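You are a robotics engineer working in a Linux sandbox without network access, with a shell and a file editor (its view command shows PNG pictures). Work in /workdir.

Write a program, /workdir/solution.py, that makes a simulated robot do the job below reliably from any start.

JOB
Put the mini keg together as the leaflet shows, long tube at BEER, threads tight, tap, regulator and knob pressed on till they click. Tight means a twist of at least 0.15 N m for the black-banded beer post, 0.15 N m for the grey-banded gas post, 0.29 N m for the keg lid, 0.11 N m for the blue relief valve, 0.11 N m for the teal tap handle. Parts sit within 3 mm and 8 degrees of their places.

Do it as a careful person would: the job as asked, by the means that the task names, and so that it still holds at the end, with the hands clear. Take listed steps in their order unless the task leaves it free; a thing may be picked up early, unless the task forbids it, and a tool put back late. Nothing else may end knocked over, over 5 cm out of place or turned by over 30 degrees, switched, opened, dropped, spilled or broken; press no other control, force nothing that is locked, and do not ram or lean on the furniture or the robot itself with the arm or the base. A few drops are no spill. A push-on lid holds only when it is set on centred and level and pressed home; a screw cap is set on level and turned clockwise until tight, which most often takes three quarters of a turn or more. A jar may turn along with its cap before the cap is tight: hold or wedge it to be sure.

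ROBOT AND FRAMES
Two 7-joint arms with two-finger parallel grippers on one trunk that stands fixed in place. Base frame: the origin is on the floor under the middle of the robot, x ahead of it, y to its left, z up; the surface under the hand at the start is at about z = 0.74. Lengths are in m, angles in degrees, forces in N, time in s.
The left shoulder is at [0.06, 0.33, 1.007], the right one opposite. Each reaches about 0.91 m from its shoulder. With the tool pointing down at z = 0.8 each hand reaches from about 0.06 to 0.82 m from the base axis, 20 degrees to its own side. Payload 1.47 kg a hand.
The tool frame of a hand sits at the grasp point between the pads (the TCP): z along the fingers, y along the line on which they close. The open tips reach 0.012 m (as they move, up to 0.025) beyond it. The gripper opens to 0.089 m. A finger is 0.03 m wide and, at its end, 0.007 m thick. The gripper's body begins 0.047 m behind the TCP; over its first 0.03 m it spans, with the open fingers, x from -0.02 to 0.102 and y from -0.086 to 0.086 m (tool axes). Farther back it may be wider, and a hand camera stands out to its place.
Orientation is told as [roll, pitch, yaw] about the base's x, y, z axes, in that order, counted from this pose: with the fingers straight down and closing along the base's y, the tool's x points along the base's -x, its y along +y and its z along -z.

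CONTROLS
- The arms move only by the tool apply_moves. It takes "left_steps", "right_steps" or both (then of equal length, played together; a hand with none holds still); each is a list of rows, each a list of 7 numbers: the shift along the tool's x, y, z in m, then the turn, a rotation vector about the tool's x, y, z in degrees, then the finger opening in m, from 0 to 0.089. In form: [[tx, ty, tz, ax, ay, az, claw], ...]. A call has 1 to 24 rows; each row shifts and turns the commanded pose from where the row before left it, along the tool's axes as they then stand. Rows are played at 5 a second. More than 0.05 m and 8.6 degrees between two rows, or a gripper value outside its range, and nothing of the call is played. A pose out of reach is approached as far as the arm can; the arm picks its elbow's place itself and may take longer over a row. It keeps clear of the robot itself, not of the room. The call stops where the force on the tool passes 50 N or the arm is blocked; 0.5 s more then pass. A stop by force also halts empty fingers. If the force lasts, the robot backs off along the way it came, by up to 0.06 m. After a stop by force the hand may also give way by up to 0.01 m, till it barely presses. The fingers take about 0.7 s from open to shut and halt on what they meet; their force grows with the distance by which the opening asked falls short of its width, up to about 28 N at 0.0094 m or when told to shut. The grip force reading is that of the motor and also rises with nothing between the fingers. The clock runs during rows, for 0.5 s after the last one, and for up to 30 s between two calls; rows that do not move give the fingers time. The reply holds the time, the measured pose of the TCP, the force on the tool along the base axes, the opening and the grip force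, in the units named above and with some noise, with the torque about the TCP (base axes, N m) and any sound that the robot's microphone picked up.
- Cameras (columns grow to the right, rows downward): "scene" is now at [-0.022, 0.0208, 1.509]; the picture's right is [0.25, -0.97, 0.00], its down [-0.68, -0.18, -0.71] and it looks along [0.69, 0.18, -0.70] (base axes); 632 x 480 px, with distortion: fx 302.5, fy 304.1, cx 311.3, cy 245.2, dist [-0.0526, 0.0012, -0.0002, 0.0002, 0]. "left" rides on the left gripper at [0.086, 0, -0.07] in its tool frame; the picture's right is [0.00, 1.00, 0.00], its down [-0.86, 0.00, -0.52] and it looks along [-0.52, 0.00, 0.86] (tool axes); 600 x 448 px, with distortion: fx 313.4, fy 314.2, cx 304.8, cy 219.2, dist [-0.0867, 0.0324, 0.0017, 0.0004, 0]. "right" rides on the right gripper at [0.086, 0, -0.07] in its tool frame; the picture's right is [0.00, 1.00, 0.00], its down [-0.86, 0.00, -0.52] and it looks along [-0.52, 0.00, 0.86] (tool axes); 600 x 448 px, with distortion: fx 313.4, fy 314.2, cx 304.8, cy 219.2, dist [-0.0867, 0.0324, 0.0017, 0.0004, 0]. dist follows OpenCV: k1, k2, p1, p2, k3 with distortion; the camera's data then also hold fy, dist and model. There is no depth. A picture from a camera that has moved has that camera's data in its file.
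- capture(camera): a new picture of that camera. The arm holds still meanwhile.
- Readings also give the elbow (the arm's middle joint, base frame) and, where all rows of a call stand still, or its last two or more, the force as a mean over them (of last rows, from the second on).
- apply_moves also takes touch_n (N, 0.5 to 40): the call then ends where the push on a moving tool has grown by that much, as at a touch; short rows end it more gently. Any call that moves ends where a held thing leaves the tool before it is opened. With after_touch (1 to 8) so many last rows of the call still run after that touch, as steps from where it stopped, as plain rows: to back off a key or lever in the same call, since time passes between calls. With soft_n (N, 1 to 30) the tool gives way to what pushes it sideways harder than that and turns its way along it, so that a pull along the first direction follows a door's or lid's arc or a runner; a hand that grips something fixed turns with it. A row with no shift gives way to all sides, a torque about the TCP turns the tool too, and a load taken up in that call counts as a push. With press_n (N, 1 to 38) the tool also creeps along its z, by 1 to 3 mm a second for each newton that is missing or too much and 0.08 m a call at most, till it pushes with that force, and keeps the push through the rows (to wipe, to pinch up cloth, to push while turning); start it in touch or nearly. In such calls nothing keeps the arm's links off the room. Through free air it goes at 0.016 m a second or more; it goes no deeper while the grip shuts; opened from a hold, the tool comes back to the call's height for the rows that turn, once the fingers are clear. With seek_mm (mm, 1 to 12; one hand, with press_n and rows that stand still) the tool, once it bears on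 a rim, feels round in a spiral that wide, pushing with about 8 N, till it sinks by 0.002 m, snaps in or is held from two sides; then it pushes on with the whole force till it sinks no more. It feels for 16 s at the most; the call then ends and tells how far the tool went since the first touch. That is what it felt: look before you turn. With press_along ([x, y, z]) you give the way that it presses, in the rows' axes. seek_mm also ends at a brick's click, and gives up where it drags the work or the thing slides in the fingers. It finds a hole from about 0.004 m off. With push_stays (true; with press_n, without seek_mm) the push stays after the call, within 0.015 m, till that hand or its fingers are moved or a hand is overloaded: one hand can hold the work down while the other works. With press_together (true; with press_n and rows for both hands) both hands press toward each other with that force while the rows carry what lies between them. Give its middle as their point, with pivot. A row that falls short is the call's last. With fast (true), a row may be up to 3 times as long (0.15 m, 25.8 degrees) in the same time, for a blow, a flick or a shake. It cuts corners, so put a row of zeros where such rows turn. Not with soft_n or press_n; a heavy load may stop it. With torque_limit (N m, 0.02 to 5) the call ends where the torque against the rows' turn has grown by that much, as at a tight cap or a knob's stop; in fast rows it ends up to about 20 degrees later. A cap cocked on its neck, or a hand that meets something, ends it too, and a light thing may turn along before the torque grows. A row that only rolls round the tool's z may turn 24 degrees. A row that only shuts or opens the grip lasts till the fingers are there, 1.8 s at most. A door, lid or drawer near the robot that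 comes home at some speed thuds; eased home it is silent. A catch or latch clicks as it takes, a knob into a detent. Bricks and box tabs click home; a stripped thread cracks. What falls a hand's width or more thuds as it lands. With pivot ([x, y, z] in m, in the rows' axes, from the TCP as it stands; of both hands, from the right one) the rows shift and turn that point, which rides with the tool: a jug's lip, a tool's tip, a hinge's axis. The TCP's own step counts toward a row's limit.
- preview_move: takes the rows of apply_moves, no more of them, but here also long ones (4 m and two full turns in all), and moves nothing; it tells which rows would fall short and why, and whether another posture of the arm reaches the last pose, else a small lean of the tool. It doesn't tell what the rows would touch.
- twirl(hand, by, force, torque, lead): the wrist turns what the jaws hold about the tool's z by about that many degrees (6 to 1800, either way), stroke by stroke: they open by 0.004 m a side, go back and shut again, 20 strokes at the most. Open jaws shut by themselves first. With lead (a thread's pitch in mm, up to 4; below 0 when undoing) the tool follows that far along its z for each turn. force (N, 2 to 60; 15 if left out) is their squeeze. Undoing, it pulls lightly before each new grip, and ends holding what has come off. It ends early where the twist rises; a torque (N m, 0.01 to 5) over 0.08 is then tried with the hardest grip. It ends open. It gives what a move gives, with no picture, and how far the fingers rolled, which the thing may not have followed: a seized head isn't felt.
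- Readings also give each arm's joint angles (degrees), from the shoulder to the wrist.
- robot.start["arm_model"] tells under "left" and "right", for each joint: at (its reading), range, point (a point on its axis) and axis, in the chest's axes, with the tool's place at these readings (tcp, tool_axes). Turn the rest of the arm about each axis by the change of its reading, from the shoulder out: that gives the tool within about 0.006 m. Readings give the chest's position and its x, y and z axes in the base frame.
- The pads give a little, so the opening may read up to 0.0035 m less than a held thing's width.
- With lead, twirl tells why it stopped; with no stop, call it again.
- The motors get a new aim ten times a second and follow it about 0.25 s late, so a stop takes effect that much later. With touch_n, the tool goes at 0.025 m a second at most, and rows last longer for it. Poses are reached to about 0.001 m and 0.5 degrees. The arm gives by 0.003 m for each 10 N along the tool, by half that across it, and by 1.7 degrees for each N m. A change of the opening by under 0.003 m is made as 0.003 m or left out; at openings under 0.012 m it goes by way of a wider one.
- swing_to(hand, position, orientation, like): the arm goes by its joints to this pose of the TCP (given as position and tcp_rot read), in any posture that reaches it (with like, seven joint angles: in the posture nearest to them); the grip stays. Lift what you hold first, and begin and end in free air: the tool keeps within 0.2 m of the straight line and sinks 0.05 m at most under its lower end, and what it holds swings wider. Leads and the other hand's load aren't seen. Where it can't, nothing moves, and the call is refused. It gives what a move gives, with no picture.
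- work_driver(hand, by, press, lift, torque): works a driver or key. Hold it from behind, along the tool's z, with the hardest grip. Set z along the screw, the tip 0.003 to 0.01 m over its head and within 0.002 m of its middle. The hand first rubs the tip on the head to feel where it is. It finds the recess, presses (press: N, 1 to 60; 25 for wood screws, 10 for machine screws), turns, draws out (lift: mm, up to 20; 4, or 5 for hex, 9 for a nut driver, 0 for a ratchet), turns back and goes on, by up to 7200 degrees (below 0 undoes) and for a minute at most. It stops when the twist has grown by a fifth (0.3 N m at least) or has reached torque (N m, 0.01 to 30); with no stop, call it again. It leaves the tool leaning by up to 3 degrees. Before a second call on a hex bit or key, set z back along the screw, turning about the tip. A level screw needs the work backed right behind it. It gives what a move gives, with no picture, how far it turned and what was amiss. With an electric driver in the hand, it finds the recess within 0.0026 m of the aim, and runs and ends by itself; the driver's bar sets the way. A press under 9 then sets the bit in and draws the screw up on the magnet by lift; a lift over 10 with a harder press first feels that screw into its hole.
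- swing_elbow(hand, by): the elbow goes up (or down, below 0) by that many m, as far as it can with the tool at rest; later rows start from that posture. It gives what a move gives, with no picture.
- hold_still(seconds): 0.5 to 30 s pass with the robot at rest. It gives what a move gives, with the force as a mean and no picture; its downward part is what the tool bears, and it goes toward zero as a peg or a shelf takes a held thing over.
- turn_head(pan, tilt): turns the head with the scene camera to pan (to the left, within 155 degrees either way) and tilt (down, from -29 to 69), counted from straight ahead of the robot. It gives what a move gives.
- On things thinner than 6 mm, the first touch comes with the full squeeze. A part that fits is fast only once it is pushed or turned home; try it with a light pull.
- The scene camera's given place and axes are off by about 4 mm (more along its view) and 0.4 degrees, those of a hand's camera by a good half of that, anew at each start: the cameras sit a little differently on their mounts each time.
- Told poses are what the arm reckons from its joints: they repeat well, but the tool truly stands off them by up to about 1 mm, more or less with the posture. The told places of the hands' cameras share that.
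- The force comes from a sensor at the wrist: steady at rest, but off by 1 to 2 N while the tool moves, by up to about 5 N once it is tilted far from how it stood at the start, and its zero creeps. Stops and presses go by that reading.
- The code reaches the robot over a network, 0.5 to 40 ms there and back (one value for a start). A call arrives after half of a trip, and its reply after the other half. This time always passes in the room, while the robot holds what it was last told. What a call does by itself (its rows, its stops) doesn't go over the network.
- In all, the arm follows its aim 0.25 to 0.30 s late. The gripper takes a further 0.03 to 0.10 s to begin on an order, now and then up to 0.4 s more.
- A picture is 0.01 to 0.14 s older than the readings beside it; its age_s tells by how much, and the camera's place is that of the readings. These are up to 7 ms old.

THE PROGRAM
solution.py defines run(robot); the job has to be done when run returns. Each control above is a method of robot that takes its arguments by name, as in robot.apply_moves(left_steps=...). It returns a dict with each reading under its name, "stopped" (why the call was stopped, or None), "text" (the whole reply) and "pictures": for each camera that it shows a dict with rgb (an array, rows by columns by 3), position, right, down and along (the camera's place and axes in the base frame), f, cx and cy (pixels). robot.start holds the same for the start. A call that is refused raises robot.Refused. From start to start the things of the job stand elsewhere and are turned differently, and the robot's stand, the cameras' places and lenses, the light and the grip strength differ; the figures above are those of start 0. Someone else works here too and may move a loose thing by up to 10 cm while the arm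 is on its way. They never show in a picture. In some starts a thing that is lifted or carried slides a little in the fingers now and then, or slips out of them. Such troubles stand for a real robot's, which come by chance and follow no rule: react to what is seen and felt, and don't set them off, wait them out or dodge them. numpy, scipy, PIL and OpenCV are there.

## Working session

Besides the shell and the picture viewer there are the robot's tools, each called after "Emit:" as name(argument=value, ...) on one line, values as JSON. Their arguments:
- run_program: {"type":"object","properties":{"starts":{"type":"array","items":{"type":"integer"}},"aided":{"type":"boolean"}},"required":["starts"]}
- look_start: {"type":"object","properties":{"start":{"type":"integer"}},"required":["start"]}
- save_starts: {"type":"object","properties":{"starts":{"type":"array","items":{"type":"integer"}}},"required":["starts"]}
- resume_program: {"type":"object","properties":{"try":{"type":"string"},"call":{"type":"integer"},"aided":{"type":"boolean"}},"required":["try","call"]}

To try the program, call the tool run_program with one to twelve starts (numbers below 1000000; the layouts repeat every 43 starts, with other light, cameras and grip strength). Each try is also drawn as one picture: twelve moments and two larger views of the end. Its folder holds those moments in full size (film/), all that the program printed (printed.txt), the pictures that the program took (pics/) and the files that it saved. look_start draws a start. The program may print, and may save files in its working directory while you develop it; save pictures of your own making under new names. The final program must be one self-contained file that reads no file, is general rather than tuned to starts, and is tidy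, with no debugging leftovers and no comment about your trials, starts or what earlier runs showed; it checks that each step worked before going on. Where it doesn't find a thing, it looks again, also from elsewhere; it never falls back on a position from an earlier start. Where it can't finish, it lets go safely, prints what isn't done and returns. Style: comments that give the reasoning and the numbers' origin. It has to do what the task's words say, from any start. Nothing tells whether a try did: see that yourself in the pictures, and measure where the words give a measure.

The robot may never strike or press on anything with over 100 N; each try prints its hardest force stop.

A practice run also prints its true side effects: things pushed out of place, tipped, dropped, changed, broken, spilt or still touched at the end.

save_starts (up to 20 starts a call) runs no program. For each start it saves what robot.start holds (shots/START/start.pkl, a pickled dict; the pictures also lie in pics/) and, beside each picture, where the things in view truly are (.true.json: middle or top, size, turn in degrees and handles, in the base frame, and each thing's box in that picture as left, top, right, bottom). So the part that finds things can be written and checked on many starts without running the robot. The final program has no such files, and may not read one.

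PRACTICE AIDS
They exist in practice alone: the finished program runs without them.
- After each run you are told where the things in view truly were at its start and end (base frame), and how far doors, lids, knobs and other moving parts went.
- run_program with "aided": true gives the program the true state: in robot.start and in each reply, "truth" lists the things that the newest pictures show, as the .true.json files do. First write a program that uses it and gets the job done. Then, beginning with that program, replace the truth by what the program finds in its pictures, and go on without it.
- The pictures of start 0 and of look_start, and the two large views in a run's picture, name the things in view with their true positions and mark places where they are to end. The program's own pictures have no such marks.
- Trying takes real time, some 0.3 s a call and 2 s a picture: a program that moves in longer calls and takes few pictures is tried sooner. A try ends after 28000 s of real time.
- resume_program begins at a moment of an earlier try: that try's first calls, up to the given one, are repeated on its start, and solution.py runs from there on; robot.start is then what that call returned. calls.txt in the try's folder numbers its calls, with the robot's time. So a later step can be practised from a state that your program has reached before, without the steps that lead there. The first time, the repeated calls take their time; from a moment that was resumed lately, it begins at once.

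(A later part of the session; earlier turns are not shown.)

```bash
cd /workdir && cat src/e_arm.py src/f_plan.py | head -c 29900
```

```text
# ---------------------------------------------------------------------------------------------- the arms

class Arm:
    """One arm with its camera."""

    def __init__(self, robot, side):
        self.robot, self.side, self.sign = robot, side, 1 if side == "left" else -1
        self.shoulder = np.array([0.06, 0.33 * self.sign, 1.007])
        self.home = np.array([0.34, 0.58 * self.sign, 1.1, 30.0 * self.sign, 0])  # out of the way
        self.reply = robot.start
        self.aim = self.position, self.axes  # the commanded pose, which the rows build on
        self.claw = min(self.gap, 0.089)
        self.mount, self.cast = np.zeros(6), np.zeros(2)  # how its camera sits and tints
        self.held = None  # the part in the fingers, in the tool frame
        self.parked = False
        self.clicked = False
        self.misses = np.zeros((0, 5))  # poses at which something went wrong

    def reading(self, name):
        return np.array(self.reply[f"{self.side}_{name}"], float)

    @property
    def gap(self):
        return float(self.reading("finger_gap"))

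    @property
    def position(self):
        return self.reading("position")

    @property
    def axes(self):
        return Rotation.from_euler("xyz", self.reading("tcp_rot"), degrees=True).as_matrix() * [-1, 1, -1]

    @property
    def pose(self):
        """The commanded pose. Its heading is not wrapped: it counts the turns of the last joint."""
        position, axes = self.aim
        rough = self.azimuth(position) + self.sign * self.reading("joint angles")[6]
        heading = rough + wrap(bearing(axes[:, 1]) + 90 - rough)
        return np.array([*position, heading, np.degrees(np.arctan2(axes[2, 0], -axes[2, 2]))])

    @property
    def load(self):
        """The held part in the base frame."""
        return self.held.moved(self.axes, self.position)

    def grips(self, width):
        """Whether the fingers stand at that width, or on anything. The pads give, and a hexagon is
        4 mm wider over its corners."""
        return self.gap > 0.003 if width is None else abs(self.gap - width) < min(0.005, 0.3 * width)

    def missed(self, pose, why):
        """Notes a pose, so that others are preferred from now on, and gives the mishap."""
        self.misses = np.vstack([self.misses, pose])
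        return Mishap(why)

    def azimuth(self, points):
        return bearing(points[..., :3] - self.shoulder)

    def stretch(self, poses):
        """How far shoulder and wrist are apart. The wrist lies 0.247 behind the TCP and 0.076 beside its axis."""
        fingers = axes_of(poses)[..., 2]
        span = poses[..., :3] - 0.247 * fingers - self.shoulder
        along = (span * fingers).sum(-1)
        return np.hypot(np.linalg.norm(span - along[..., None] * fingers, axis=-1) - 0.076, along)

    def wrist(self, poses):
        """The bend of the wrist and the turn of the last joint with the elbow up. Upper arm and forearm are
        0.298 and 0.351 long, and the forearm's axis dips by 12.7 degrees more than its line."""
        axes = axes_of(poses)
        fingers, forearm = axes[..., 2], poses[..., :3] - self.shoulder
        for _ in range(4):
            outward = unit(forearm - fingers * (forearm * fingers).sum(-1, keepdims=True))
            span = poses[..., :3] - 0.247 * fingers - 0.076 * outward - self.shoulder
            length = np.linalg.norm(span, axis=-1)
            corner = np.arccos(np.clip((length ** 2 + 0.351 ** 2 - 0.298 ** 2) / (2 * 0.351 * length), -1, 1))
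            rise = np.degrees(np.arcsin(span[..., 2] / length) - corner)
            forearm = tool_axes(bearing(span), 90 - 12.7 + rise)[..., 2]
        bend = np.degrees(np.arccos(np.clip((forearm * fingers).sum(-1), -1, 1)))
        return bend, np.degrees(np.arctan2((forearm * axes[..., 1]).sum(-1), (forearm * axes[..., 0]).sum(-1)))

    def supple(self, poses):
        """Whether the wrist gets to each pose with some room: the last joint has 175 degrees either way, and
        a wrist that comes out straight may bend on to the wrong side."""
        bend, turn = self.wrist(poses)
        return (bend > 14) & (abs(turn) < WRIST)

    def crossing(self, poses):
        """How far the wrist is over on the other side, or too close before the trunk; there the elbow folds over."""
        wrist = poses[..., :3] - 0.247 * axes_of(poses)[..., 2]
        across = -self.sign * wrist[..., 1]
        return np.maximum(across - 0.1, np.minimum(0.32 - wrist[..., 0], across + 0.25))

    def within_reach(self, poses):
        """Draws poses that lie too far out toward the shoulder."""
        poses = poses.copy()
        for _ in range(8):
            excess = np.maximum(self.stretch(poses) - REACH, 0)
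            poses[..., :3] -= level(self.azimuth(poses)) * excess[..., None]
        return poses

    def points(self, poses, gap, extra=()):
        """The hand, further points of the tool frame, and the underside of the forearm at each pose."""
        axes = axes_of(poses)
        hand = poses[:, None, :3] + np.vstack([hand_points(round(gap, 3)), *extra]) @ axes.transpose(0, 2, 1)
        fingers = axes[:, :, 2]
        back = self.shoulder - poses[:, :3] + 0.247 * fingers
        wrist = self.shoulder - back + 0.076 * unit(back - fingers * (back * fingers).sum(1, keepdims=True))
        # The forearm is 45 mm in radius; the elbow lies at least 60 mm over the middle of the line to the shoulder.
        spine = wrist[:, None] + (self.shoulder + 0.12 * UP - wrist)[:, None] * np.linspace(0, 0.5, 8)[:, None]
        across = unit(np.cross(back, UP))[:, None]
        underside = [spine + 0.045 * (across * np.sin(a) - UP * np.cos(a)) for a in (-1.4, -0.7, 0, 0.7, 1.4)]
        # The wrist's motor stands out to the left of the forearm; as the elbow wanders, it may come under the hand too.
        motor, low = mesh([-0.035, 0, 0.035], around(0.09, 0.03), [-0.04]), poses[:, :3] - axes @ [0.076, 0, 0.247]
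        return np.hstack([hand, *underside, wrist[:, None] + motor[motor[:, 1] > 0] @ level_frames(bearing(-back)),
                          low[:, None] + motor @ level_frames(poses[:, 3])])

    def call(self, control, aim=None, free=False, **arguments):
        """The aim is reckoned from the rows, since under load the arm stands off it; a stop puts it where the
        tool is. In free air the arm rests within 0.5 mm of it, and it is drawn a third of the way to the reading."""
        try:
            self.reply = getattr(self.robot, control)(**arguments)
        except self.robot.Refused as refusal:
            raise Mishap(f"{control} was refused: {refusal}")
        self.aim, stopped = (self.position, self.axes), self.reply["stopped"]
        self.clicked |= any(sound in self.reply["text"].partition("heard:")[2] for sound in ("snap", "click"))
        if aim and not stopped:
            shift, turn = self.position - aim[0], Rotation.from_matrix(aim[1].T @ self.axes).as_rotvec()
            if not free:
                self.aim = aim
            elif np.linalg.norm(shift) < 0.002 and np.linalg.norm(turn) < 0.025:
                self.aim = aim[0] + shift / 3, aim[1] @ Rotation.from_rotvec(turn / 3).as_matrix()
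        if self.held and "left the tool" in (stopped or ""):
            kind, self.held = self.held.kind, None
            raise Mishap(f"the {kind} slipped out")
        return stopped

    def play(self, poses, claws=None, **options):
        """Goes through the poses; returns why it was stopped, or None."""
        return self.send([(pose[:3], axes_of(pose)) for pose in poses], claws, **options)

    def send(self, frames, claws=None, **options):
        self.parked = False
        claws = np.broadcast_to(self.claw if claws is None else claws, len(frames)).clip(0, 0.089)
        for first in range(0, len(frames), 24):
            rows, (position, axes) = [], self.aim
            for (there, turned), self.claw in zip(frames[first:first + 24], claws[first:]):
                turn = Rotation.from_matrix(axes.T @ turned).as_rotvec(degrees=True)
                rows.append(np.round([*axes.T @ (there - position), *turn, self.claw], 6).tolist())
                position, axes = there, turned
            stopped = self.call("apply_moves", (position, axes), **{f"{self.side}_steps": rows}, **options)
            if stopped:
                return stopped
        return None

    def stay(self, rows=2, claw=None, **options):
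        """Rows that stand still: to work the fingers, to press, or to read a mean force."""
        return self.send([self.aim] * rows, claw, **options)

    def line(self, goal, stride=0.03, turn=7.0, settle=0, **options):
        """Moves straight to the pose."""
        return self.play(between(self.pose, goal, stride, turn) + [goal] * settle, **options)

    def lower(self, depth, force, stride=0.002):
        """Goes straight down until it touches something with that force; tells whether it did."""
        return self.line(shifted(self.pose, -depth * UP), stride, touch_n=force) is not None

    def press(self, force, **options):
        """Presses straight down and lets up again."""
        self.stay(1 if options else 8, press_n=force, press_along=(self.axes.T @ -UP).tolist(), **options)
        # The arm gives by 0.3 mm a newton along the tool and by half that across it, so the aim lies farther on.
        load = self.axes.T @ self.reading("contact_force")
        self.aim = self.position - self.axes @ (load * [0.15, 0.15, 0.3]) * MM, self.axes
        self.send([(self.position, self.axes)] * 2)
        if self.reading("contact_force")[2] > 6:
            self.line(shifted(self.pose, self.reading("contact_force")[2] * 0.3 * MM * UP), settle=1)

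    def pull(self):
        """Tells by a light pull whether the part in the fingers is fast; if it is not, it ends lifted by 10 mm."""
        down, height = self.pose, self.position[2]
        stopped = self.line(shifted(down, 0.01 * UP), 1.25 * MM, touch_n=5)
        fast = stopped is not None and self.position[2] < height + 0.004
        if fast:
            self.line(np.append(at_height(down, min(height, self.position[2])), down[3:]))
        return fast

    def twist(self, point):
        """The torque on the hand about the upright through that point, against a clockwise turn."""
        return (self.reading("wrist_torque") + np.cross(self.position - point, self.reading("contact_force")))[2]

    def sort_joints(self):
        """The elbow wanders as the arm works, which uses up the wrist's range, and a wrist that has
        come out straight may have bent on to the wrong side. Both are put right only high up, since
        the forearm swings about meanwhile."""
        joints = self.reading("joint angles")
        if joints[5] < 0 or abs(joints[2]) > 85:
            self.line(self.within_reach(shifted(self.pose, (1.17 - self.position[2]) * UP)), free=True)
            rotation = Rotation.from_matrix(axes_of(self.home) * [-1, 1, -1]).as_euler("xyz", degrees=True)
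            with suppress(Mishap):
                self.call("swing_to", hand=self.side, position=[*self.home[:2], 1.17], orientation=rotation.tolist(),
                          like=[-42, -10, 0, 90, 0, 100, 0])
        elif abs(joints[2]) > 40 and self.position[2] > 0.96:
            self.call("swing_elbow", hand=self.side, by=0.3)

    def look(self):
        """A picture from the hand, with the fingers left out of all matching."""
        self.reply = {**self.reply, **self.robot.capture(camera=self.side)}
        view = View(self.reply["pictures"][self.side], self.mount, (self.position, self.axes), self.cast)
        for box in finger_boxes(self.gap):
            view.hide(self.position + corners(box + np.array([[-MM], [MM]])) @ self.axes.T)
        return view

    def viewpoint(self, target, heading, tilt, height):
        """A pose with the camera at that height over the target, which then shows above the finger tips."""
        axes = tool_axes(heading, tilt)
        sight = axes @ unit(np.array([-0.34, 0, 1]))
        return self.within_reach(np.array([*target + sight * height / sight[2] - axes @ CAMERA, heading, tilt], float))


def between(start, goal, stride, turn):
    """Poses in even steps from just after the start to the goal."""
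    change = goal - start
    count = int(np.ceil(max(np.linalg.norm(change[:3]) / stride, np.hypot(*change[3:]) / turn, 1)))
    return [start + change * share for share in np.arange(1, count + 1) / count]


def through(corners, stride, turn):
    """Poses along the corners, with a pause at each, so that it is not cut."""
    path = []
    for here, there in zip(corners, corners[1:]):
        if abs(there - here).max() > 0.002:
            path += between(here, there, stride, turn) + [there]
    return np.array(path + corners[-1:])


# ---------------------------------------------------------------------------------------------- planning

# How far from where it stood the keg may be slid. At 5 cm it would be out of place, and tightening can add 7 mm.
LEEWAYS = (0.026, 0.038)
Move = namedtuple("Move", "cost arm hold piece pick goal place")


class Room:
    """What stands on the table, and the choice of grips and poses among it."""

    def __init__(self, arms):
        self.arms = arms
        self.keg, self.leaflet = Keg(), Leaflet()
        self.loose = []  # the parts that are not on the keg yet
        self.doubts = set()  # sightings of parts that could then not be fetched
        self.fixtures = []
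        self.stand = []
        self.keg_home = None

    def fence(self):
        """Keeps the hands away from what belongs to the bench: the flat valve rest to the
        right of the keg, and the neighbouring kits and their cards, half a metre to each side."""
        self.keg_home = self.keg.site(MIDDLE, TABLE)
        x, y = self.keg_home[:2]
        self.fixtures = [[x - 0.03, y - 0.27, x - 0.03, y - 0.27, 0.025, TABLE + 0.01]]
        for side, card in ((-1, 0.53), (1, 0.61)):
            self.fixtures += [[x - 0.3, y + side * 0.68, x + 0.4, y + side * 0.68, 0.1, 0.95],
                              [x + 0.27, y + side * card, x + 0.27, y + side * 0.9, 0.1, 1.0]]

    def table(self):
        """Spots all over the free table and the stand, 4 mm apart. The table's front edge is 0.24 before the keg."""
        spots = self.keg_home + mesh(np.arange(-0.232, 0.3, 0.004), around(0.52, 0.004), [0])
        spots = spots[(clearance(spots[:, None] + 0.02 * UP, [*self.keg.columns(), *self.fixtures]) > 0.003)
                      & (self.leaflet.clearance(spots[:, None]) > 0)]
        return np.vstack([spots, spots[clearance(spots[:, None], self.stand) < 0] + (STAND - TABLE) * UP])

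    def likely(self, piece):
        """A weight for a sighting: less for a fallen part, and less toward the neighbouring kits and the leaflet."""
        x, y, _ = piece.middle - self.keg_home
        fallen = 0.6 if piece.kind == "long tube" else 0.9  # any straight edge looks somewhat like that tube
        inside = x < 0.255 and -0.445 < y < 0.495 - piece.shape.radius
        return (1 if abs(piece.lean) < 5 else fallen) * (1 if inside else 0.4)

    def doubted(self, piece):
        """How often such a part was sought in vain before, at about that place and that way round."""
        return sum(other is not piece and other.kind == piece.kind and other.axis @ piece.axis > 0.7
                   and apart(other.middle, piece.middle) < 0.01 + piece.shape.height / 2 for other in self.doubts)

    def posts(self):
        return [piece for piece in self.loose if piece.shape is POST]

    def name_posts(self):
        """The two differ only in their bands: the paler one is the gas post."""
        posts = sorted(self.posts(), key=lambda post: post.pallor)
        lone_pale = len(posts) == 1 and posts[0].pallor >= 0
        for post, kind in zip(posts, ["gas post"] if lone_pale else ["beer post", "gas post"]):
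            post.kind = kind

    def note_stand(self):
        """The stand shows by what is in it: the long tube at one end, a poppet at the other."""
        feet = np.array([piece.foot for piece in self.loose if TABLE + 0.005 < piece.foot[2] and piece.upright])
        if len(feet) > 1 and not self.stand:
            spans = apart(feet[:, None], feet)
            a, b = feet[list(np.unravel_index(spans.argmax(), spans.shape))]
            if 0.08 < spans.max() < 0.16:
                reach = unit(at_height(b - a, 0)) * (0.152 - spans.max())
                self.stand = [[*(a - reach)[:2], *(b + reach)[:2], 0.034, STAND]]

    def clearance(self, points, without=None, keg=True):
        """For each set of points, the least distance to anything on the table but that part."""
        parts = [column for piece in self.loose if piece is not without for column in piece.columns()]
        columns = parts + (list(self.keg.columns()) if keg else []) + self.fixtures + self.stand
        return np.minimum(clearance(points, columns), self.leaflet.clearance(points))

    def costs(self, arm, poses, hold, rise, without=None):
        """How awkward each pose is for working on the held part there; infinite where it can't be done."""
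        stretch = np.maximum(arm.stretch(poses), arm.stretch(shifted(poses, rise * UP)))
        missed = (abs(wrap(poses[:, None] - arm.misses)) < [0.03, 0.03, 0.12, 25, 8]).all(2).sum(1)
        able = np.flatnonzero(arm.supple(poses) & (stretch <= REACH) & (arm.crossing(poses) < 0.09)
                              & (TILTS[0] < poses[:, 4]) & (poses[:, 4] < TILTS[1]))
        costs = np.full(len(poses), np.inf)
        if len(able):
            sight = CAMERA + (hold.piece.middle - CAMERA) * np.linspace(0, 0.6, 6)[:, None]
            backed = [hand_points(round(hold.opening, 3)) - [0, 0, hold.retreat]] if hold.retreat else []
            points = arm.points(poses[able], hold.opening, [sight, *backed])
            room = np.where(points[..., 2].min(1) > TABLE, self.clearance(points, without), 0)
            bend, turn = arm.wrist(poses[able])
            costs[able] = (np.where(room > 0.5 * MM, 3 * (1 - room.clip(0, 0.02) / 0.02) ** 2, np.inf)
                           + (turn / 170) ** 4 + (30 - bend).clip(0) / 10 + 15 * (stretch[able] - 0.6).clip(0)
                           + 15 * (0.33 - stretch[able]).clip(0) + 15 * arm.crossing(poses[able]).clip(0)
                           + 6 * missed[able])
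        return costs

    def best_pose(self, arm, hold, goal, rise, without=None, prefer=None):
        """The cost of the hand's best pose for the held part being where the goal is, and that pose."""
        poses = hold.choices(goal)
        costs = self.costs(arm, poses, hold, rise, without)
        if prefer == "room to turn":  # a screw's first stroke follows at once, clockwise
            free = np.isfinite(costs) & (wrap(poses[:, 3] - arm.azimuth(poses)) > 15 - WRIST)
            run = np.cumprod([np.roll(free, shift) for shift in range(24)], axis=0).sum(0)
            costs = costs + 2 * (1 - run / 24) ** 2
        elif prefer is not None:
            costs = costs + abs(wrap(poses[:, 3] - prefer)) / 300
        return costs.min(), poses[costs.argmin()]

    def handling(self, piece, grip, shift=None):
        """The cost, arm, hold and pose to work on something with a nearly upright hand. One that is
        to be shifted is taken with the fingers closing along the shift: so they keep it from tipping."""
        options = []
        for arm in self.arms:
            for hold in (Hold(piece.kind, tilt, grip) for tilt in (0, 5, 10, 20)):
                if shift is None:
                    poses = hold.choices(piece)
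                else:
                    poses = hold.poses(piece.foot, bearing(shift) + np.array([-90, 90]))
                costs = self.costs(arm, poses, hold, hold.rise)
                if shift is not None:
                    costs[arm.stretch(shifted(poses, shift + hold.rise * UP)) > REACH] = np.inf
                options.append((costs.min() + hold.tilt / 4 + 0.5 * arm.parked, arm, hold, poses[costs.argmin()]))
        return min(options, key=lambda option: option[0])

    def holds(self, piece):
        """The ways to take the part, the plainest first, each with its cost."""
        kind, nosed = piece.kind, piece.nose is not None
        if piece.lying:  # standing it up takes a quarter turn of the hand, so it starts from far to one side
            lean, roll = piece.attitude
            tilts = [] if kind not in LYING else [15, -15] if lean > 110 else [0, -30, 60, -35, 65, 30, -25, 55]
            for tilt, way in mesh(tilts, [1, -1]):
                width, lowest = GRIPS[kind] if abs(np.sin(np.radians(roll))) > 0.7 else LYING[kind]
                # From the side of its foot, the pads' low corner has to reach on to a slender part's wide end.
                lowest += 19 * (way * tilt > 0 and kind in TOPPLERS)
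                turn = way * 90 + roll if nosed else None
                yield 1 + abs(tilt) / 60, Hold(kind, tilt, (width, lowest), turn, way * lean)
        elif not piece.upright:
            for tilt in (60, -30):
                yield 2, Hold(kind, tilt, (GRIPS[kind][0], 2), lean=180)
        else:
            # Tilted back, the camera does not see which way up a stubby part stands.
            for tilt in (0, 5, -5, 10, -10, 15, 20, 25, 30, 35, 40, 45, 50, 55, *[-20, -30] * (kind not in STUBBY)):
                for turn in (0, 180) if nosed else (None,) if kind != "gasket" or abs(tilt) <= 10 else ():
                    # A tilted pad misses the gasket's low wall.
                    yield abs(tilt) / (2 if kind == "gasket" else 15), Hold(kind, tilt, None, turn)
            # With the spout or gauge in the way of the fingers, the pin on top can be taken from any side.
            for tilt in (0, 10, -10, 20, 30, 40, 50) if nosed else ():
                for turn in np.arange(0, 360, 15.0):
                    yield 3 + abs(tilt) / 15, Hold(kind, tilt, PINS[kind], turn)

    def goal(self, step, hold):
        """The part as it rests on its place; one that falls into it, as far down as the fingers can go with it."""
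        return self.keg.part(step, step.rest if step.fixing else max(step.rest, step.entry + 1.5 * MM - hold.lowest))

    def clutches(self, piece):
        """The rough ways to take a fallen part or the gasket."""
        shares = (0.5, 0.12, 0.88) if piece.kind == "long tube" else (0.5,)
        skews = [75, 90, 105, 255, 270, 285] if piece.shape.ring and piece.lying else np.arange(0, 360, 15.0)
        tilts = [0, -15, 15, 30, 45, 60] if piece.shape.ring or not piece.upright else []
        for tilt, skew, share in mesh(tilts, skews, shares):
            clutch = Clutch(piece, tilt, skew, share)
            if clutch.opening < 0.085:  # askew, the part is more likely to spring from the pads
                yield 6 + abs(tilt) / 30 + abs(np.sin(np.radians(2 * skew))), clutch

    def grips(self, piece, holds=None):
        """The holds and arms that get at the part where it is, cheapest first, each with the least a move costs."""
        grips = [(cost + self.best_pose(arm, hold, piece, hold.rise, piece)[0] + 0.3 * arm.parked, arm, hold)
                 for cost, hold in holds or self.holds(piece) for arm in self.arms]
        return sorted((grip for grip in grips if np.isfinite(grip[0])), key=lambda grip: grip[0])

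    def access(self, piece):
        """The least cost of getting at a part."""
        grips = self.grips(piece) or self.grips(piece, self.clutches(piece))
        return grips[0][0] if grips else np.inf

    def move(self, piece, grips, target):
        """The best of these grips to take the part to a target, its step or a stop on the table, or None."""
        best = None
        for cost, arm, hold in grips:
            if best and cost >= best.cost:
                continue
            goal, rise, prefer = target, 0.04, None
            if isinstance(target, Step):
                goal, prefer = self.goal(target, hold), "room to turn" if target.fixing == "screw" else None
                rise = max(target.entry + 0.015 - goal.foot[2], hold.clear)
            elif abs(goal.lean - piece.lean) > 20:  # the fingers may reach lower than it does; then it falls that bit
                fall = 0.018 if piece.kind in TOPPLERS and piece.lean > 90 else 0.009 if goal.lying else 0.004
                goal = goal.moved(np.eye(3), fall * UP)
            placing, place = self.best_pose(arm, hold, goal, rise, piece, prefer)
            if cost + placing < (best.cost if best else np.inf):
                best = Move(cost + placing, arm, hold, piece, None, goal if isinstance(target, Step) else target, place)
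        if best:
            _, pick = self.best_pose(best.arm, best.hold, piece, best.hold.rise, piece, best.place[3])
            best = best._replace(pick=pick)
        return best

    def free_spots(self, piece):
        """Places on the table's near half, roomiest first, where a part can be put down."""
        spots = self.keg_home + mesh(np.arange(-0.17, 0.03, 0.02), around(0.3, 0.02), [0])
        room = self.clearance(spots[:, None] + 0.015 * UP, piece) - 0.1 * abs(spots[:, 1])
        room[apart(spots, piece.foot) < 0.05 * piece.upright] = -1
        found = []
        while len(found) < 5 and room.max() > piece.shape.radius:
            found.append(spots[room.argmax()])
            room[apart(spots, found[-1]) < 0.08] = -1
        return found

    def stops(self, piece, attitude):
        """The part as it could be put down on its way, in that attitude."""
        for spot in self.free_spots(piece):
            headings = np.arange(0, 360, 45.0) if piece.kind in NOSES or attitude[0] % 180 else [0]
            for stop in (Piece.at(piece.kind, np.append(spot, heading), attitude) for heading in headings):
                if self.clearance(stop.points()[None], piece)[0] > 0.004:
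                    yield stop

    def plan(self, piece, step):
        """The next move for a part, or None. One that could not be taken as it was seen may lean
        on something; so the rough way is tried in turn."""
        if self.doubted(piece) % 2 and piece.lean < 170 or piece.shape.ring and piece.foot[2] > STAND:
            return self.rough_plan(piece, step) or self.neat_plan(piece, step)
        return self.neat_plan(piece, step) or self.rough_plan(piece, step)

    def neat_plan(self, piece, step):
        """The move onto the keg, or else to a stop from where that is easier."""
        grips = self.grips(piece)
        best = self.move(piece, grips, step) if piece.upright or piece.kind in TOPPLERS else None
        if best and best.cost < 9:
            return best
        attitudes = [STANDING] if piece.upright else [piece.laid] if piece.kind in TOPPLERS else [STANDING, piece.laid]
        for attitude in attitudes:
            best = self.detour(piece, grips, attitude, step, best)
            if best:
                break
        return best

    def rough_plan(self, piece, step):
        return self.detour(piece, self.grips(piece, self.clutches(piece))[:12], piece.attitude, step)

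    def detour(self, piece, grips, attitude, step, best=None):
        """The move to the stop from which the part goes on most easily, unless the best one so far is better."""
        firsts = filter(None, (self.move(piece, grips, stop) for stop in self.stops(piece, attitude)))
        for first in sorted(firsts, key=lambda move: move.cost)[:None if attitude[0] else 12]:
            stop = first.goal
            onward = step if stop.upright or piece.kind in TOPPLERS else Piece.at(stop.kind, stop.place, STANDING)
            second = self.move(stop, self.grips(stop), onward)
            total = first.cost + 3 + (second.cost if second else 20)
            if total < (best.cost if best else np.inf) and (second or not piece.upright):
                best = first._replace(cost=total)
                if second and second.cost < 5:
                    break
        return best

    def room_for(self, piece):
        """The slide of the keg, within its leeway and over free table, after which a hand gets at the
        part best; with the arm, hold and pose that take the keg by its neck or lid. None if none helps."""
        start, best, least = self.keg.place, None, self.access(piece) + 3
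        neck = Piece("lid", self.keg.site(MIDDLE, DECK))
        width = 2 * self.keg.tops[MIDDLE][0].radius if self.keg.tops[MIDDLE][0] is NECK else 2 * neck.shape.radius
        outline = self.keg.site(MIDDLE, TABLE + 0.005) + 0.102 * level(np.arange(0, 360, 5.0))
        gap = min(self.clearance(outline[None], keg=False)[0], 0.004)
        for leeway, way in mesh(LEEWAYS, np.arange(0, 360, 30.0)):
            shift = at_height(self.keg_home + leeway * level(way) - start, 0)
            swept = outline + shift * np.linspace(0.2, 1, 5)[:, None, None]
            if np.linalg.norm(shift) > 0.008 and self.clearance(swept, keg=False).min() >= gap:
                cost, *handling = self.handling(neck, (width / MM, 8), shift)
                self.keg.place = start + shift
                cost = cost / 4 + 150 * leeway + self.access(piece)
                self.keg.place = start
                if cost < least:
                    best, least = (shift, *handling), cost
        return best

    def clearing(self, piece):
        """The move that takes a neighbour out of a part's way, or None."""
        loose = self.loose
        for other in sorted(loose, key=lambda other: apart(other.middle, piece.middle))[1:4]:
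            self.loose = [one for one in loose if one is not other]
            helps, self.loose = np.isfinite(self.access(piece)), loose
            if helps and other.place[2] < TABLE + 0.005:
                grips, stops = self.grips(other), self.stops(other, other.attitude)
                moves = list(filter(None, (self.move(other, grips, stop) for stop in stops)))
    
```

```bash
cd /workdir && cat src/e_arm.py src/f_plan.py | tail -c +29901; head -330 src/g_job.py
```

```text
            if moves:
                    return min(moves, key=lambda move: move.cost)
        return None

    def swing(self, arm, hold, foot, through=None):
        """The widest range of headings, highest first, over which the hand can turn the part on its axis."""
        headings = arm.azimuth(foot) + around(160, 10)
        free = np.isfinite(self.costs(arm, hold.poses(foot, headings), hold, hold.clear))
        edges = np.flatnonzero(np.diff([0, *free, 0])).reshape(-1, 2)
        ranges = [(headings[end - 1], headings[first]) for first, end in edges]
        if through is not None:
            ranges = [(high, low) for high, low in ranges if low - 10 <= through <= high + 10] or [(through, through)]
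        return max(ranges, key=lambda pair: pair[0] - pair[1], default=(0, 0))

    def turner(self, kind, foot, arm=None, hold=None):
        """The arm and hold that turn a part on the keg in the fewest strokes; the present ones if nearly as good."""
        def cost(pair):
            high, low = self.swing(*pair, foot)
            changes = (pair[0] is not arm) + (pair[1] is not hold)
            return 360 / max(high - low - 40, 1) + abs(pair[1].tilt) / 4 + 0.6 * changes
        fresh = [(other, Hold(kind, tilt)) for other in self.arms for tilt in (0, 5, 10, 15, 20)]
        return min(fresh + ([(arm, hold)] if hold else []), key=cost)


# ---------------------------------------------------------------------------------------------- the work

# Where the camera looks, ahead of the keg and to the arm's side of it: first, and if a part is missing then.
SWEEPS = [((0.15, 0.13), (0.13, 0.34), (-0.01, 0.34), (-0.04, 0.1)),
          ((0.22, 0.02), (0.2, 0.25), (0.03, 0.46), (-0.13, 0.2))]
# Offsets at which a tube's or poppet's tip tries its hole, which takes it from about 1 mm off.
PECKS = np.vstack([np.zeros(3), 1.4 * MM * level(np.arange(0, 360, 60.0)), 2.7 * MM * level(np.arange(0, 360, 30.0))])


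class Job:
    def __init__(self, robot):
        self.robot = robot
        self.arms = [Arm(robot, "right"), Arm(robot, "left")]
        self.room = Room(self.arms)
        self.keg = self.room.keg
        self.steps = list(STEPS)  # those still to do
        self.move = None  # the latest one in which a part was taken
        self.offered = None  # the part that is due, once it has been lowered onto its place

    def run(self):
        self.insist(self.first_look)
        while self.steps:
            self.do(self.steps[0])
            self.keg.add(self.steps.pop(0))
            self.room.loose = [piece for piece in self.room.loose if piece.kind in (step.kind for step in self.steps)]
        for arm in self.arms:
            self.insist(self.park, arm)

    def give_up(self, why):
        with suppress(Mishap):
            self.let_go()
            for arm in self.arms:
                self.park(arm)
        left = [step.kind for step in self.steps] or ["moving the hands clear"]
        print(f"Not finished ({why}); left to do: {', '.join(left)}")

    def insist(self, action, *arguments):
        """Gives a move or a look that is cut short two more tries."""
        for _ in range(2):
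            try:
                return action(*arguments)
            except Mishap as mishap:
                print(mishap)
                self.let_go()
        return action(*arguments)

    def do(self, step):
        """Works at a step until it has felt right and the part is seen on its place."""
        seated = self.offered = None
        for arm in self.arms:
            arm.clicked = False
        for _ in range(10):
            try:
                firm = self.finish(step, seated) if seated else self.mount(step)
            except Mishap as mishap:
                print(f"{step.kind}: {mishap}")
                self.let_go()
                firm = False
            again, seated = seated is not None, self.insist(self.inspect, step)
            if firm and seated and (seated.foot[2] < step.home + 0.004 or again and step.fixing):
                return
            # Steel on steel can be mistaken for a part; the red gasket cannot.
            if not seated or again and not firm and step.kind != "gasket":
                self.insist(self.survey)
                if step.kind not in self.missing() and not (firm and self.doubtful(step)):
                    seated = None
                elif firm:  # it is nowhere else, so it is where it was felt
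                    return
        raise Mishap("too many tries")

    def doubtful(self, step):
        return all(piece.faint for piece in self.room.loose if piece.kind == step.kind)

    # ------------------------------------------------------------------ getting about

    def fly(self, arm, goal, claw=0.0):
        """Goes up, across at the lowest height that leaves 25 mm to everything, and down. Where the wrist
        would not follow on the straight way, the hand crosses nearly upright. The fingers take their new
        opening once they are up."""
        arm.sort_joints()
        start, goal = arm.pose, goal.copy()
        goal[3] = arm.azimuth(goal) + wrap(goal[3] - arm.azimuth(goal))
        load, most = [arm.held.points()] if arm.held else [], -1
        pending = list(self.offered.columns()) if self.offered and not arm.held else []
        for height in max(start[2], goal[2]) + np.arange(0, 0.45, 0.015):
            corners = [shifted(pose, (height - pose[2]) * UP) for pose in (start, goal)]
            if not arm.supple(arm.within_reach(through(corners, 0.02, 4))).all():
                corners[1:1] = [np.append(pose[:4], np.clip(pose[4], -8, 8)) for pose in corners]
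            points = arm.points(arm.within_reach(through(corners, 0.02, 8)), max(arm.gap, claw), load)
            room = min(*self.room.clearance(points), *clearance(points, pending), points[..., 2].min() - TABLE)
            if room > most:
                most, best = room, corners
            if room > 0.025 or height > 1.25:
                break
        path = arm.within_reach(through([start, *best, goal], *((0.04, 8.0) if arm.held else (0.07, 18.0))))
        claws = np.where(np.maximum.accumulate(path[:, 2]) < best[0][2] - 0.003, arm.claw, claw)
        if arm.play(path, claws, fast=not arm.held, free=True):
            raise arm.missed(goal, "the arm was stopped on its way")
        if np.linalg.norm(arm.position - path[-1, :3]) > 0.005 or abs(arm.pose - path[-1])[3:].max() > 3:
            arm.call("swing_elbow", hand=arm.side, by=0.3)
            arm.line(path[-1], settle=2, free=True, touch_n=10)
            if np.linalg.norm(arm.position - path[-1, :3]) > 0.005:
                raise arm.missed(goal, "the arm fell short")

    def working_arm(self):
        return min(self.arms, key=lambda arm: arm.parked)

    def park(self, arm):
        if not arm.parked:
            self.fly(arm, arm.home)
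            arm.parked = True

    def travel(self, arm, goal, claw=0.0):
        for other in self.arms:
            if other is not arm:
                self.park(other)
        self.fly(arm, goal, claw)

    def rise(self, arm, height):
        """Goes straight up, as far as the arm reaches."""
        goal = shifted(arm.pose, height * UP)
        while arm.stretch(goal) > REACH + 0.005 and goal[2] > arm.position[2] + 0.01:
            goal[2] -= 0.005
        arm.line(goal, stride=0.02, free=True)

    def let_go(self):
        """Puts a carried part back where it came from, and opens and lifts the hands."""
        for arm in self.arms:
            if arm.held:
                with suppress(Mishap):
                    self.put_back(self.move)
            if arm.held:  # it cannot be carried there, so it is set down on whatever is under it
                with suppress(Mishap):
                    arm.lower(arm.position[2] - TABLE, 4, 0.01)
                arm.held = None
            if not arm.parked:
                arm.stay(1, claw=max(arm.claw, arm.gap + 0.012))
                self.rise(arm, 0.04)

    # ------------------------------------------------------------------ looking round

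    def find_keg(self):
        """Spots the keg with the head, well enough to bring a hand's camera over it."""
        for arm in self.arms:
            self.park(arm)
        for pan, tilt in ((0, 50), (20, 42), (-20, 42)):
            self.robot.turn_head(pan=pan, tilt=tilt)
            if self.keg.spot(View(self.robot.capture(camera="scene")["pictures"]["scene"])):
                return
        raise Mishap("the keg was not seen")

    def first_look(self):
        """Each hand looks at the keg from three sides, which also tells how its camera sits,
        and over its half of the table."""
        self.find_keg()
        close_ups, views = [], []
        for arm in self.arms:
            target, close = self.keg.site(MIDDLE, DECK + 0.012), []
            for turn, tilt, height in ((-100, 0, 0.2), (100, 0, 0.2), (0, 20, 0.17)):
                self.travel(arm, arm.viewpoint(target, arm.azimuth(target) + turn, tilt, height))
                close.append(arm.look())
            self.keg.fit(close, 0.018, 9)
            wide = self.sweep(arm, SWEEPS[0])
            arm.mount = self.keg.calibrate(close, finger_tip(wide))
            arm.cast = self.keg.cast(close)
            for view in close + wide:
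                view.remount(arm.mount)
                view.cast = arm.cast
            close_ups += close
            views += close + wide
        self.keg.learn(close_ups)
        self.room.leaflet.fit(views, self.keg.site(MIDDLE, 0) + [0.22, 0, 0])
        self.room.fence()
        self.take_stock(views)
        if self.missing():
            self.look_over(views, SWEEPS[1])

    def sweep(self, arm, targets):
        """Pictures of the arm's half of the table."""
        views = []
        for ahead, aside in targets:
            target = self.keg.site(MIDDLE, TABLE) + [ahead, aside * arm.sign, 0]
            self.travel(arm, arm.viewpoint(target, 0.0, 22.0, 0.38))
            views.append(arm.look())
        return views

    def missing(self):
        wanted = [step.kind for step in self.steps]
        for piece in self.room.loose:
            wanted.remove(piece.kind)
        return wanted

    def look_over(self, views, targets):
        """Adds both hands' pictures of the table to the views, and takes stock from them all."""
        for arm in sorted(self.arms, key=lambda arm: arm.parked):
            views += self.sweep(arm, targets)
        self.take_stock(views)

    def survey(self):
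        """Looks over the table anew, and from other places too if a part is missing. If the one that is due is not
        seen, or only faintly, or where it was sought in vain, it is also looked for on top of the keg."""
        views, kind, room = [], self.steps[0].kind, self.room
        for targets in SWEEPS:
            self.look_over(views, targets)
            unsure = [piece for piece in room.loose if piece.kind == kind and (piece.faint or room.doubted(piece))]
            if not self.missing() and not unsure:
                return
        lost = kind in self.missing()
        if not lost and not unsure:
            return
        views.append(self.view_keg(self.working_arm()))
        spots = self.keg.deck(-0.012 if kind == "gasket" else min(SHAPES[kind].radius - 0.002, 0.013))
        attitudes = (STANDING, *FALLEN[kind])
        found = [pair for attitude in attitudes for pair in sightings(views, self.keg, kind, spots, attitude)]
        score, piece = max(found, key=lambda pair: pair[0], default=(0, None))
        to_beat = 0.2 if lost or room.doubted(unsure[0]) else max(0.2, 1.3 * unsure[0].score)
        if score > to_beat and (lost or not room.doubted(piece)):
            piece.score = 0.0  # steel on steel makes every sighting there doubtful
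            room.loose = [other for other in room.loose if lost or other is not unsure[0]] + [piece]

    def take_stock(self, views):
        """Finds the parts that are still loose, upright or fallen over."""
        wanted = [step.kind for step in self.steps]
        spots, found, known = self.room.table(), [], self.room.posts()
        taken = occupied(views, self.keg, spots)
        for kind in dict.fromkeys(wanted):
            standing = spots * [1, 1, 0] + IN_STAND[kind] * UP if kind in IN_STAND else spots
            found += sightings(views, self.keg, kind, standing, STANDING)
            for attitude in FALLEN[kind]:
                found += sightings(views, self.keg, kind, taken, attitude)
        for score, piece in found:
            piece.score = score * self.room.likely(piece)
        plain = [piece for _, piece in found if piece.score > 0.14]
        ranked = [(piece.score / (2 if self.room.doubted(piece) else 1), piece) for piece in plain]
        self.room.loose = share_out(ranked, wanted)
        if "gas post" in wanted:
            for post in self.room.posts():
                before = sum(old.pallor for old in known if apart(old.middle, post.middle) < 0.015)
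                post.pallor = before + pallor(views, self.keg, post)
            self.room.name_posts()
        self.room.note_stand()

    def view_keg(self, arm, aslant=False):
        """Looks down on the keg and finds its place anew; with the head first if it is not near where it was."""
        for least in (0.8, 0.6):
            target = self.keg.site(MIDDLE, DECK + 0.03)
            if aslant:
                self.travel(arm, arm.viewpoint(target, arm.azimuth(target) - 140 * arm.sign, -12.0, 0.15))
            else:
                self.travel(arm, arm.viewpoint(target, 0.0, 20.0, 0.2 + (arm.held.shape.height if arm.held else 0)))
            view = arm.look()
            if arm.held:
                view.hide(arm.load.points())
            if self.keg.follow(view, 0.045, 30, least):
                return view
            self.find_keg()
        raise Mishap("the keg was not found again")

    def inspect(self, step):
        """The part as it is seen on its place on the keg, or None."""
        view = self.view_keg(self.working_arm(), aslant=step.kind == "gasket")
        if step.kind == "gasket":
            return gasket_on(view, self.keg, step)
        return part_on(view, self.keg, step) if self.offered else None

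    # ------------------------------------------------------------------ taking and putting down

    def fetch(self, step):
        """Picks the part up, by way of the table if no one grip serves both ends."""
        for _ in range(8):
            pieces = [piece for piece in self.room.loose if piece.kind == step.kind]
            if not pieces:
                raise Mishap("it was not found")
            self.room.doubts.add(pieces[0])  # until it is in the hand
            move = self.room.plan(pieces[0], step) or self.make_room(pieces[0])
            if move and self.approach(move.arm, move.hold, move.pick, move.piece):
                self.take(move)
                if move.goal.foot[2] > TABLE + 0.031:
                    return move
                self.put_down(move)
                if isinstance(move.hold, Clutch):
                    self.survey()
        raise Mishap("it could not be fetched")

    def make_room(self, piece):
        """Slides the keg away from a part that no hand gets at, or else gives the move that takes a neighbour away."""
        slide = self.room.room_for(piece)
        if not slide:
            move = self.room.clearing(piece)
            if not move:
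                raise Mishap("no hand gets at it")
            return move
        shift, arm, hold, pose = slide
        self.travel(arm, shifted(pose, hold.rise * UP), hold.opening)
        self.descend(arm, hold, pose)
        self.grasp(arm, hold.width)
        # The hand takes some 10 N of the keg's weight. It lags behind its aim under that load, which is made up for.
        start, goal = arm.position, arm.position + shift
        arm.line(shifted(arm.pose, 0.006 * UP), 0.002)
        for _ in range(2):
            arm.line(shifted(arm.pose, at_height(goal - arm.position, 0)), 0.004, settle=1)
            if arm.position[2] > start[2] + 0.006:  # it tips
                break
        self.keg.place = self.keg.place + at_height(arm.position - start, 0)
        arm.line(np.append(at_height(arm.position, start[2]), arm.pose[3:]), 0.002, settle=1)
        self.release(arm, hold)
        self.view_keg(arm)
        return None

    def approach(self, arm, hold, pose, piece):
        """Looks at the part from just over it and lowers the open fingers round it.
        Tells False instead if it stands elsewhere than planned for."""
        self.travel(arm, shifted(pose, hold.rise * UP), hold.opening)
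        view = arm.look()
        found = self.confirm(view, piece)
        if not found:
            raise arm.missed(pose, "it is no longer where it was")
        if piece.kind == "gas post" and piece in self.room.loose:
            piece.pallor += pallor([view], self.keg, found)
            self.room.name_posts()
            if piece.kind != "gas post":
                return False
        turned = wrap(found.heading - piece.heading) * (piece.lying or piece.nose is not None)
        moved = apart(found.middle, piece.middle)
        before, piece.foot, piece.axis, piece.nose = piece.attitude, found.foot, found.axis, found.nose
        if moved > 0.005 or abs(turned) > 10 or not np.allclose(found.attitude, before, atol=10):
            return False
        pose = hold.poses(piece.foot, np.array([arm.pose[3] + turned]), hold.tilt - pose[4])[0]
```

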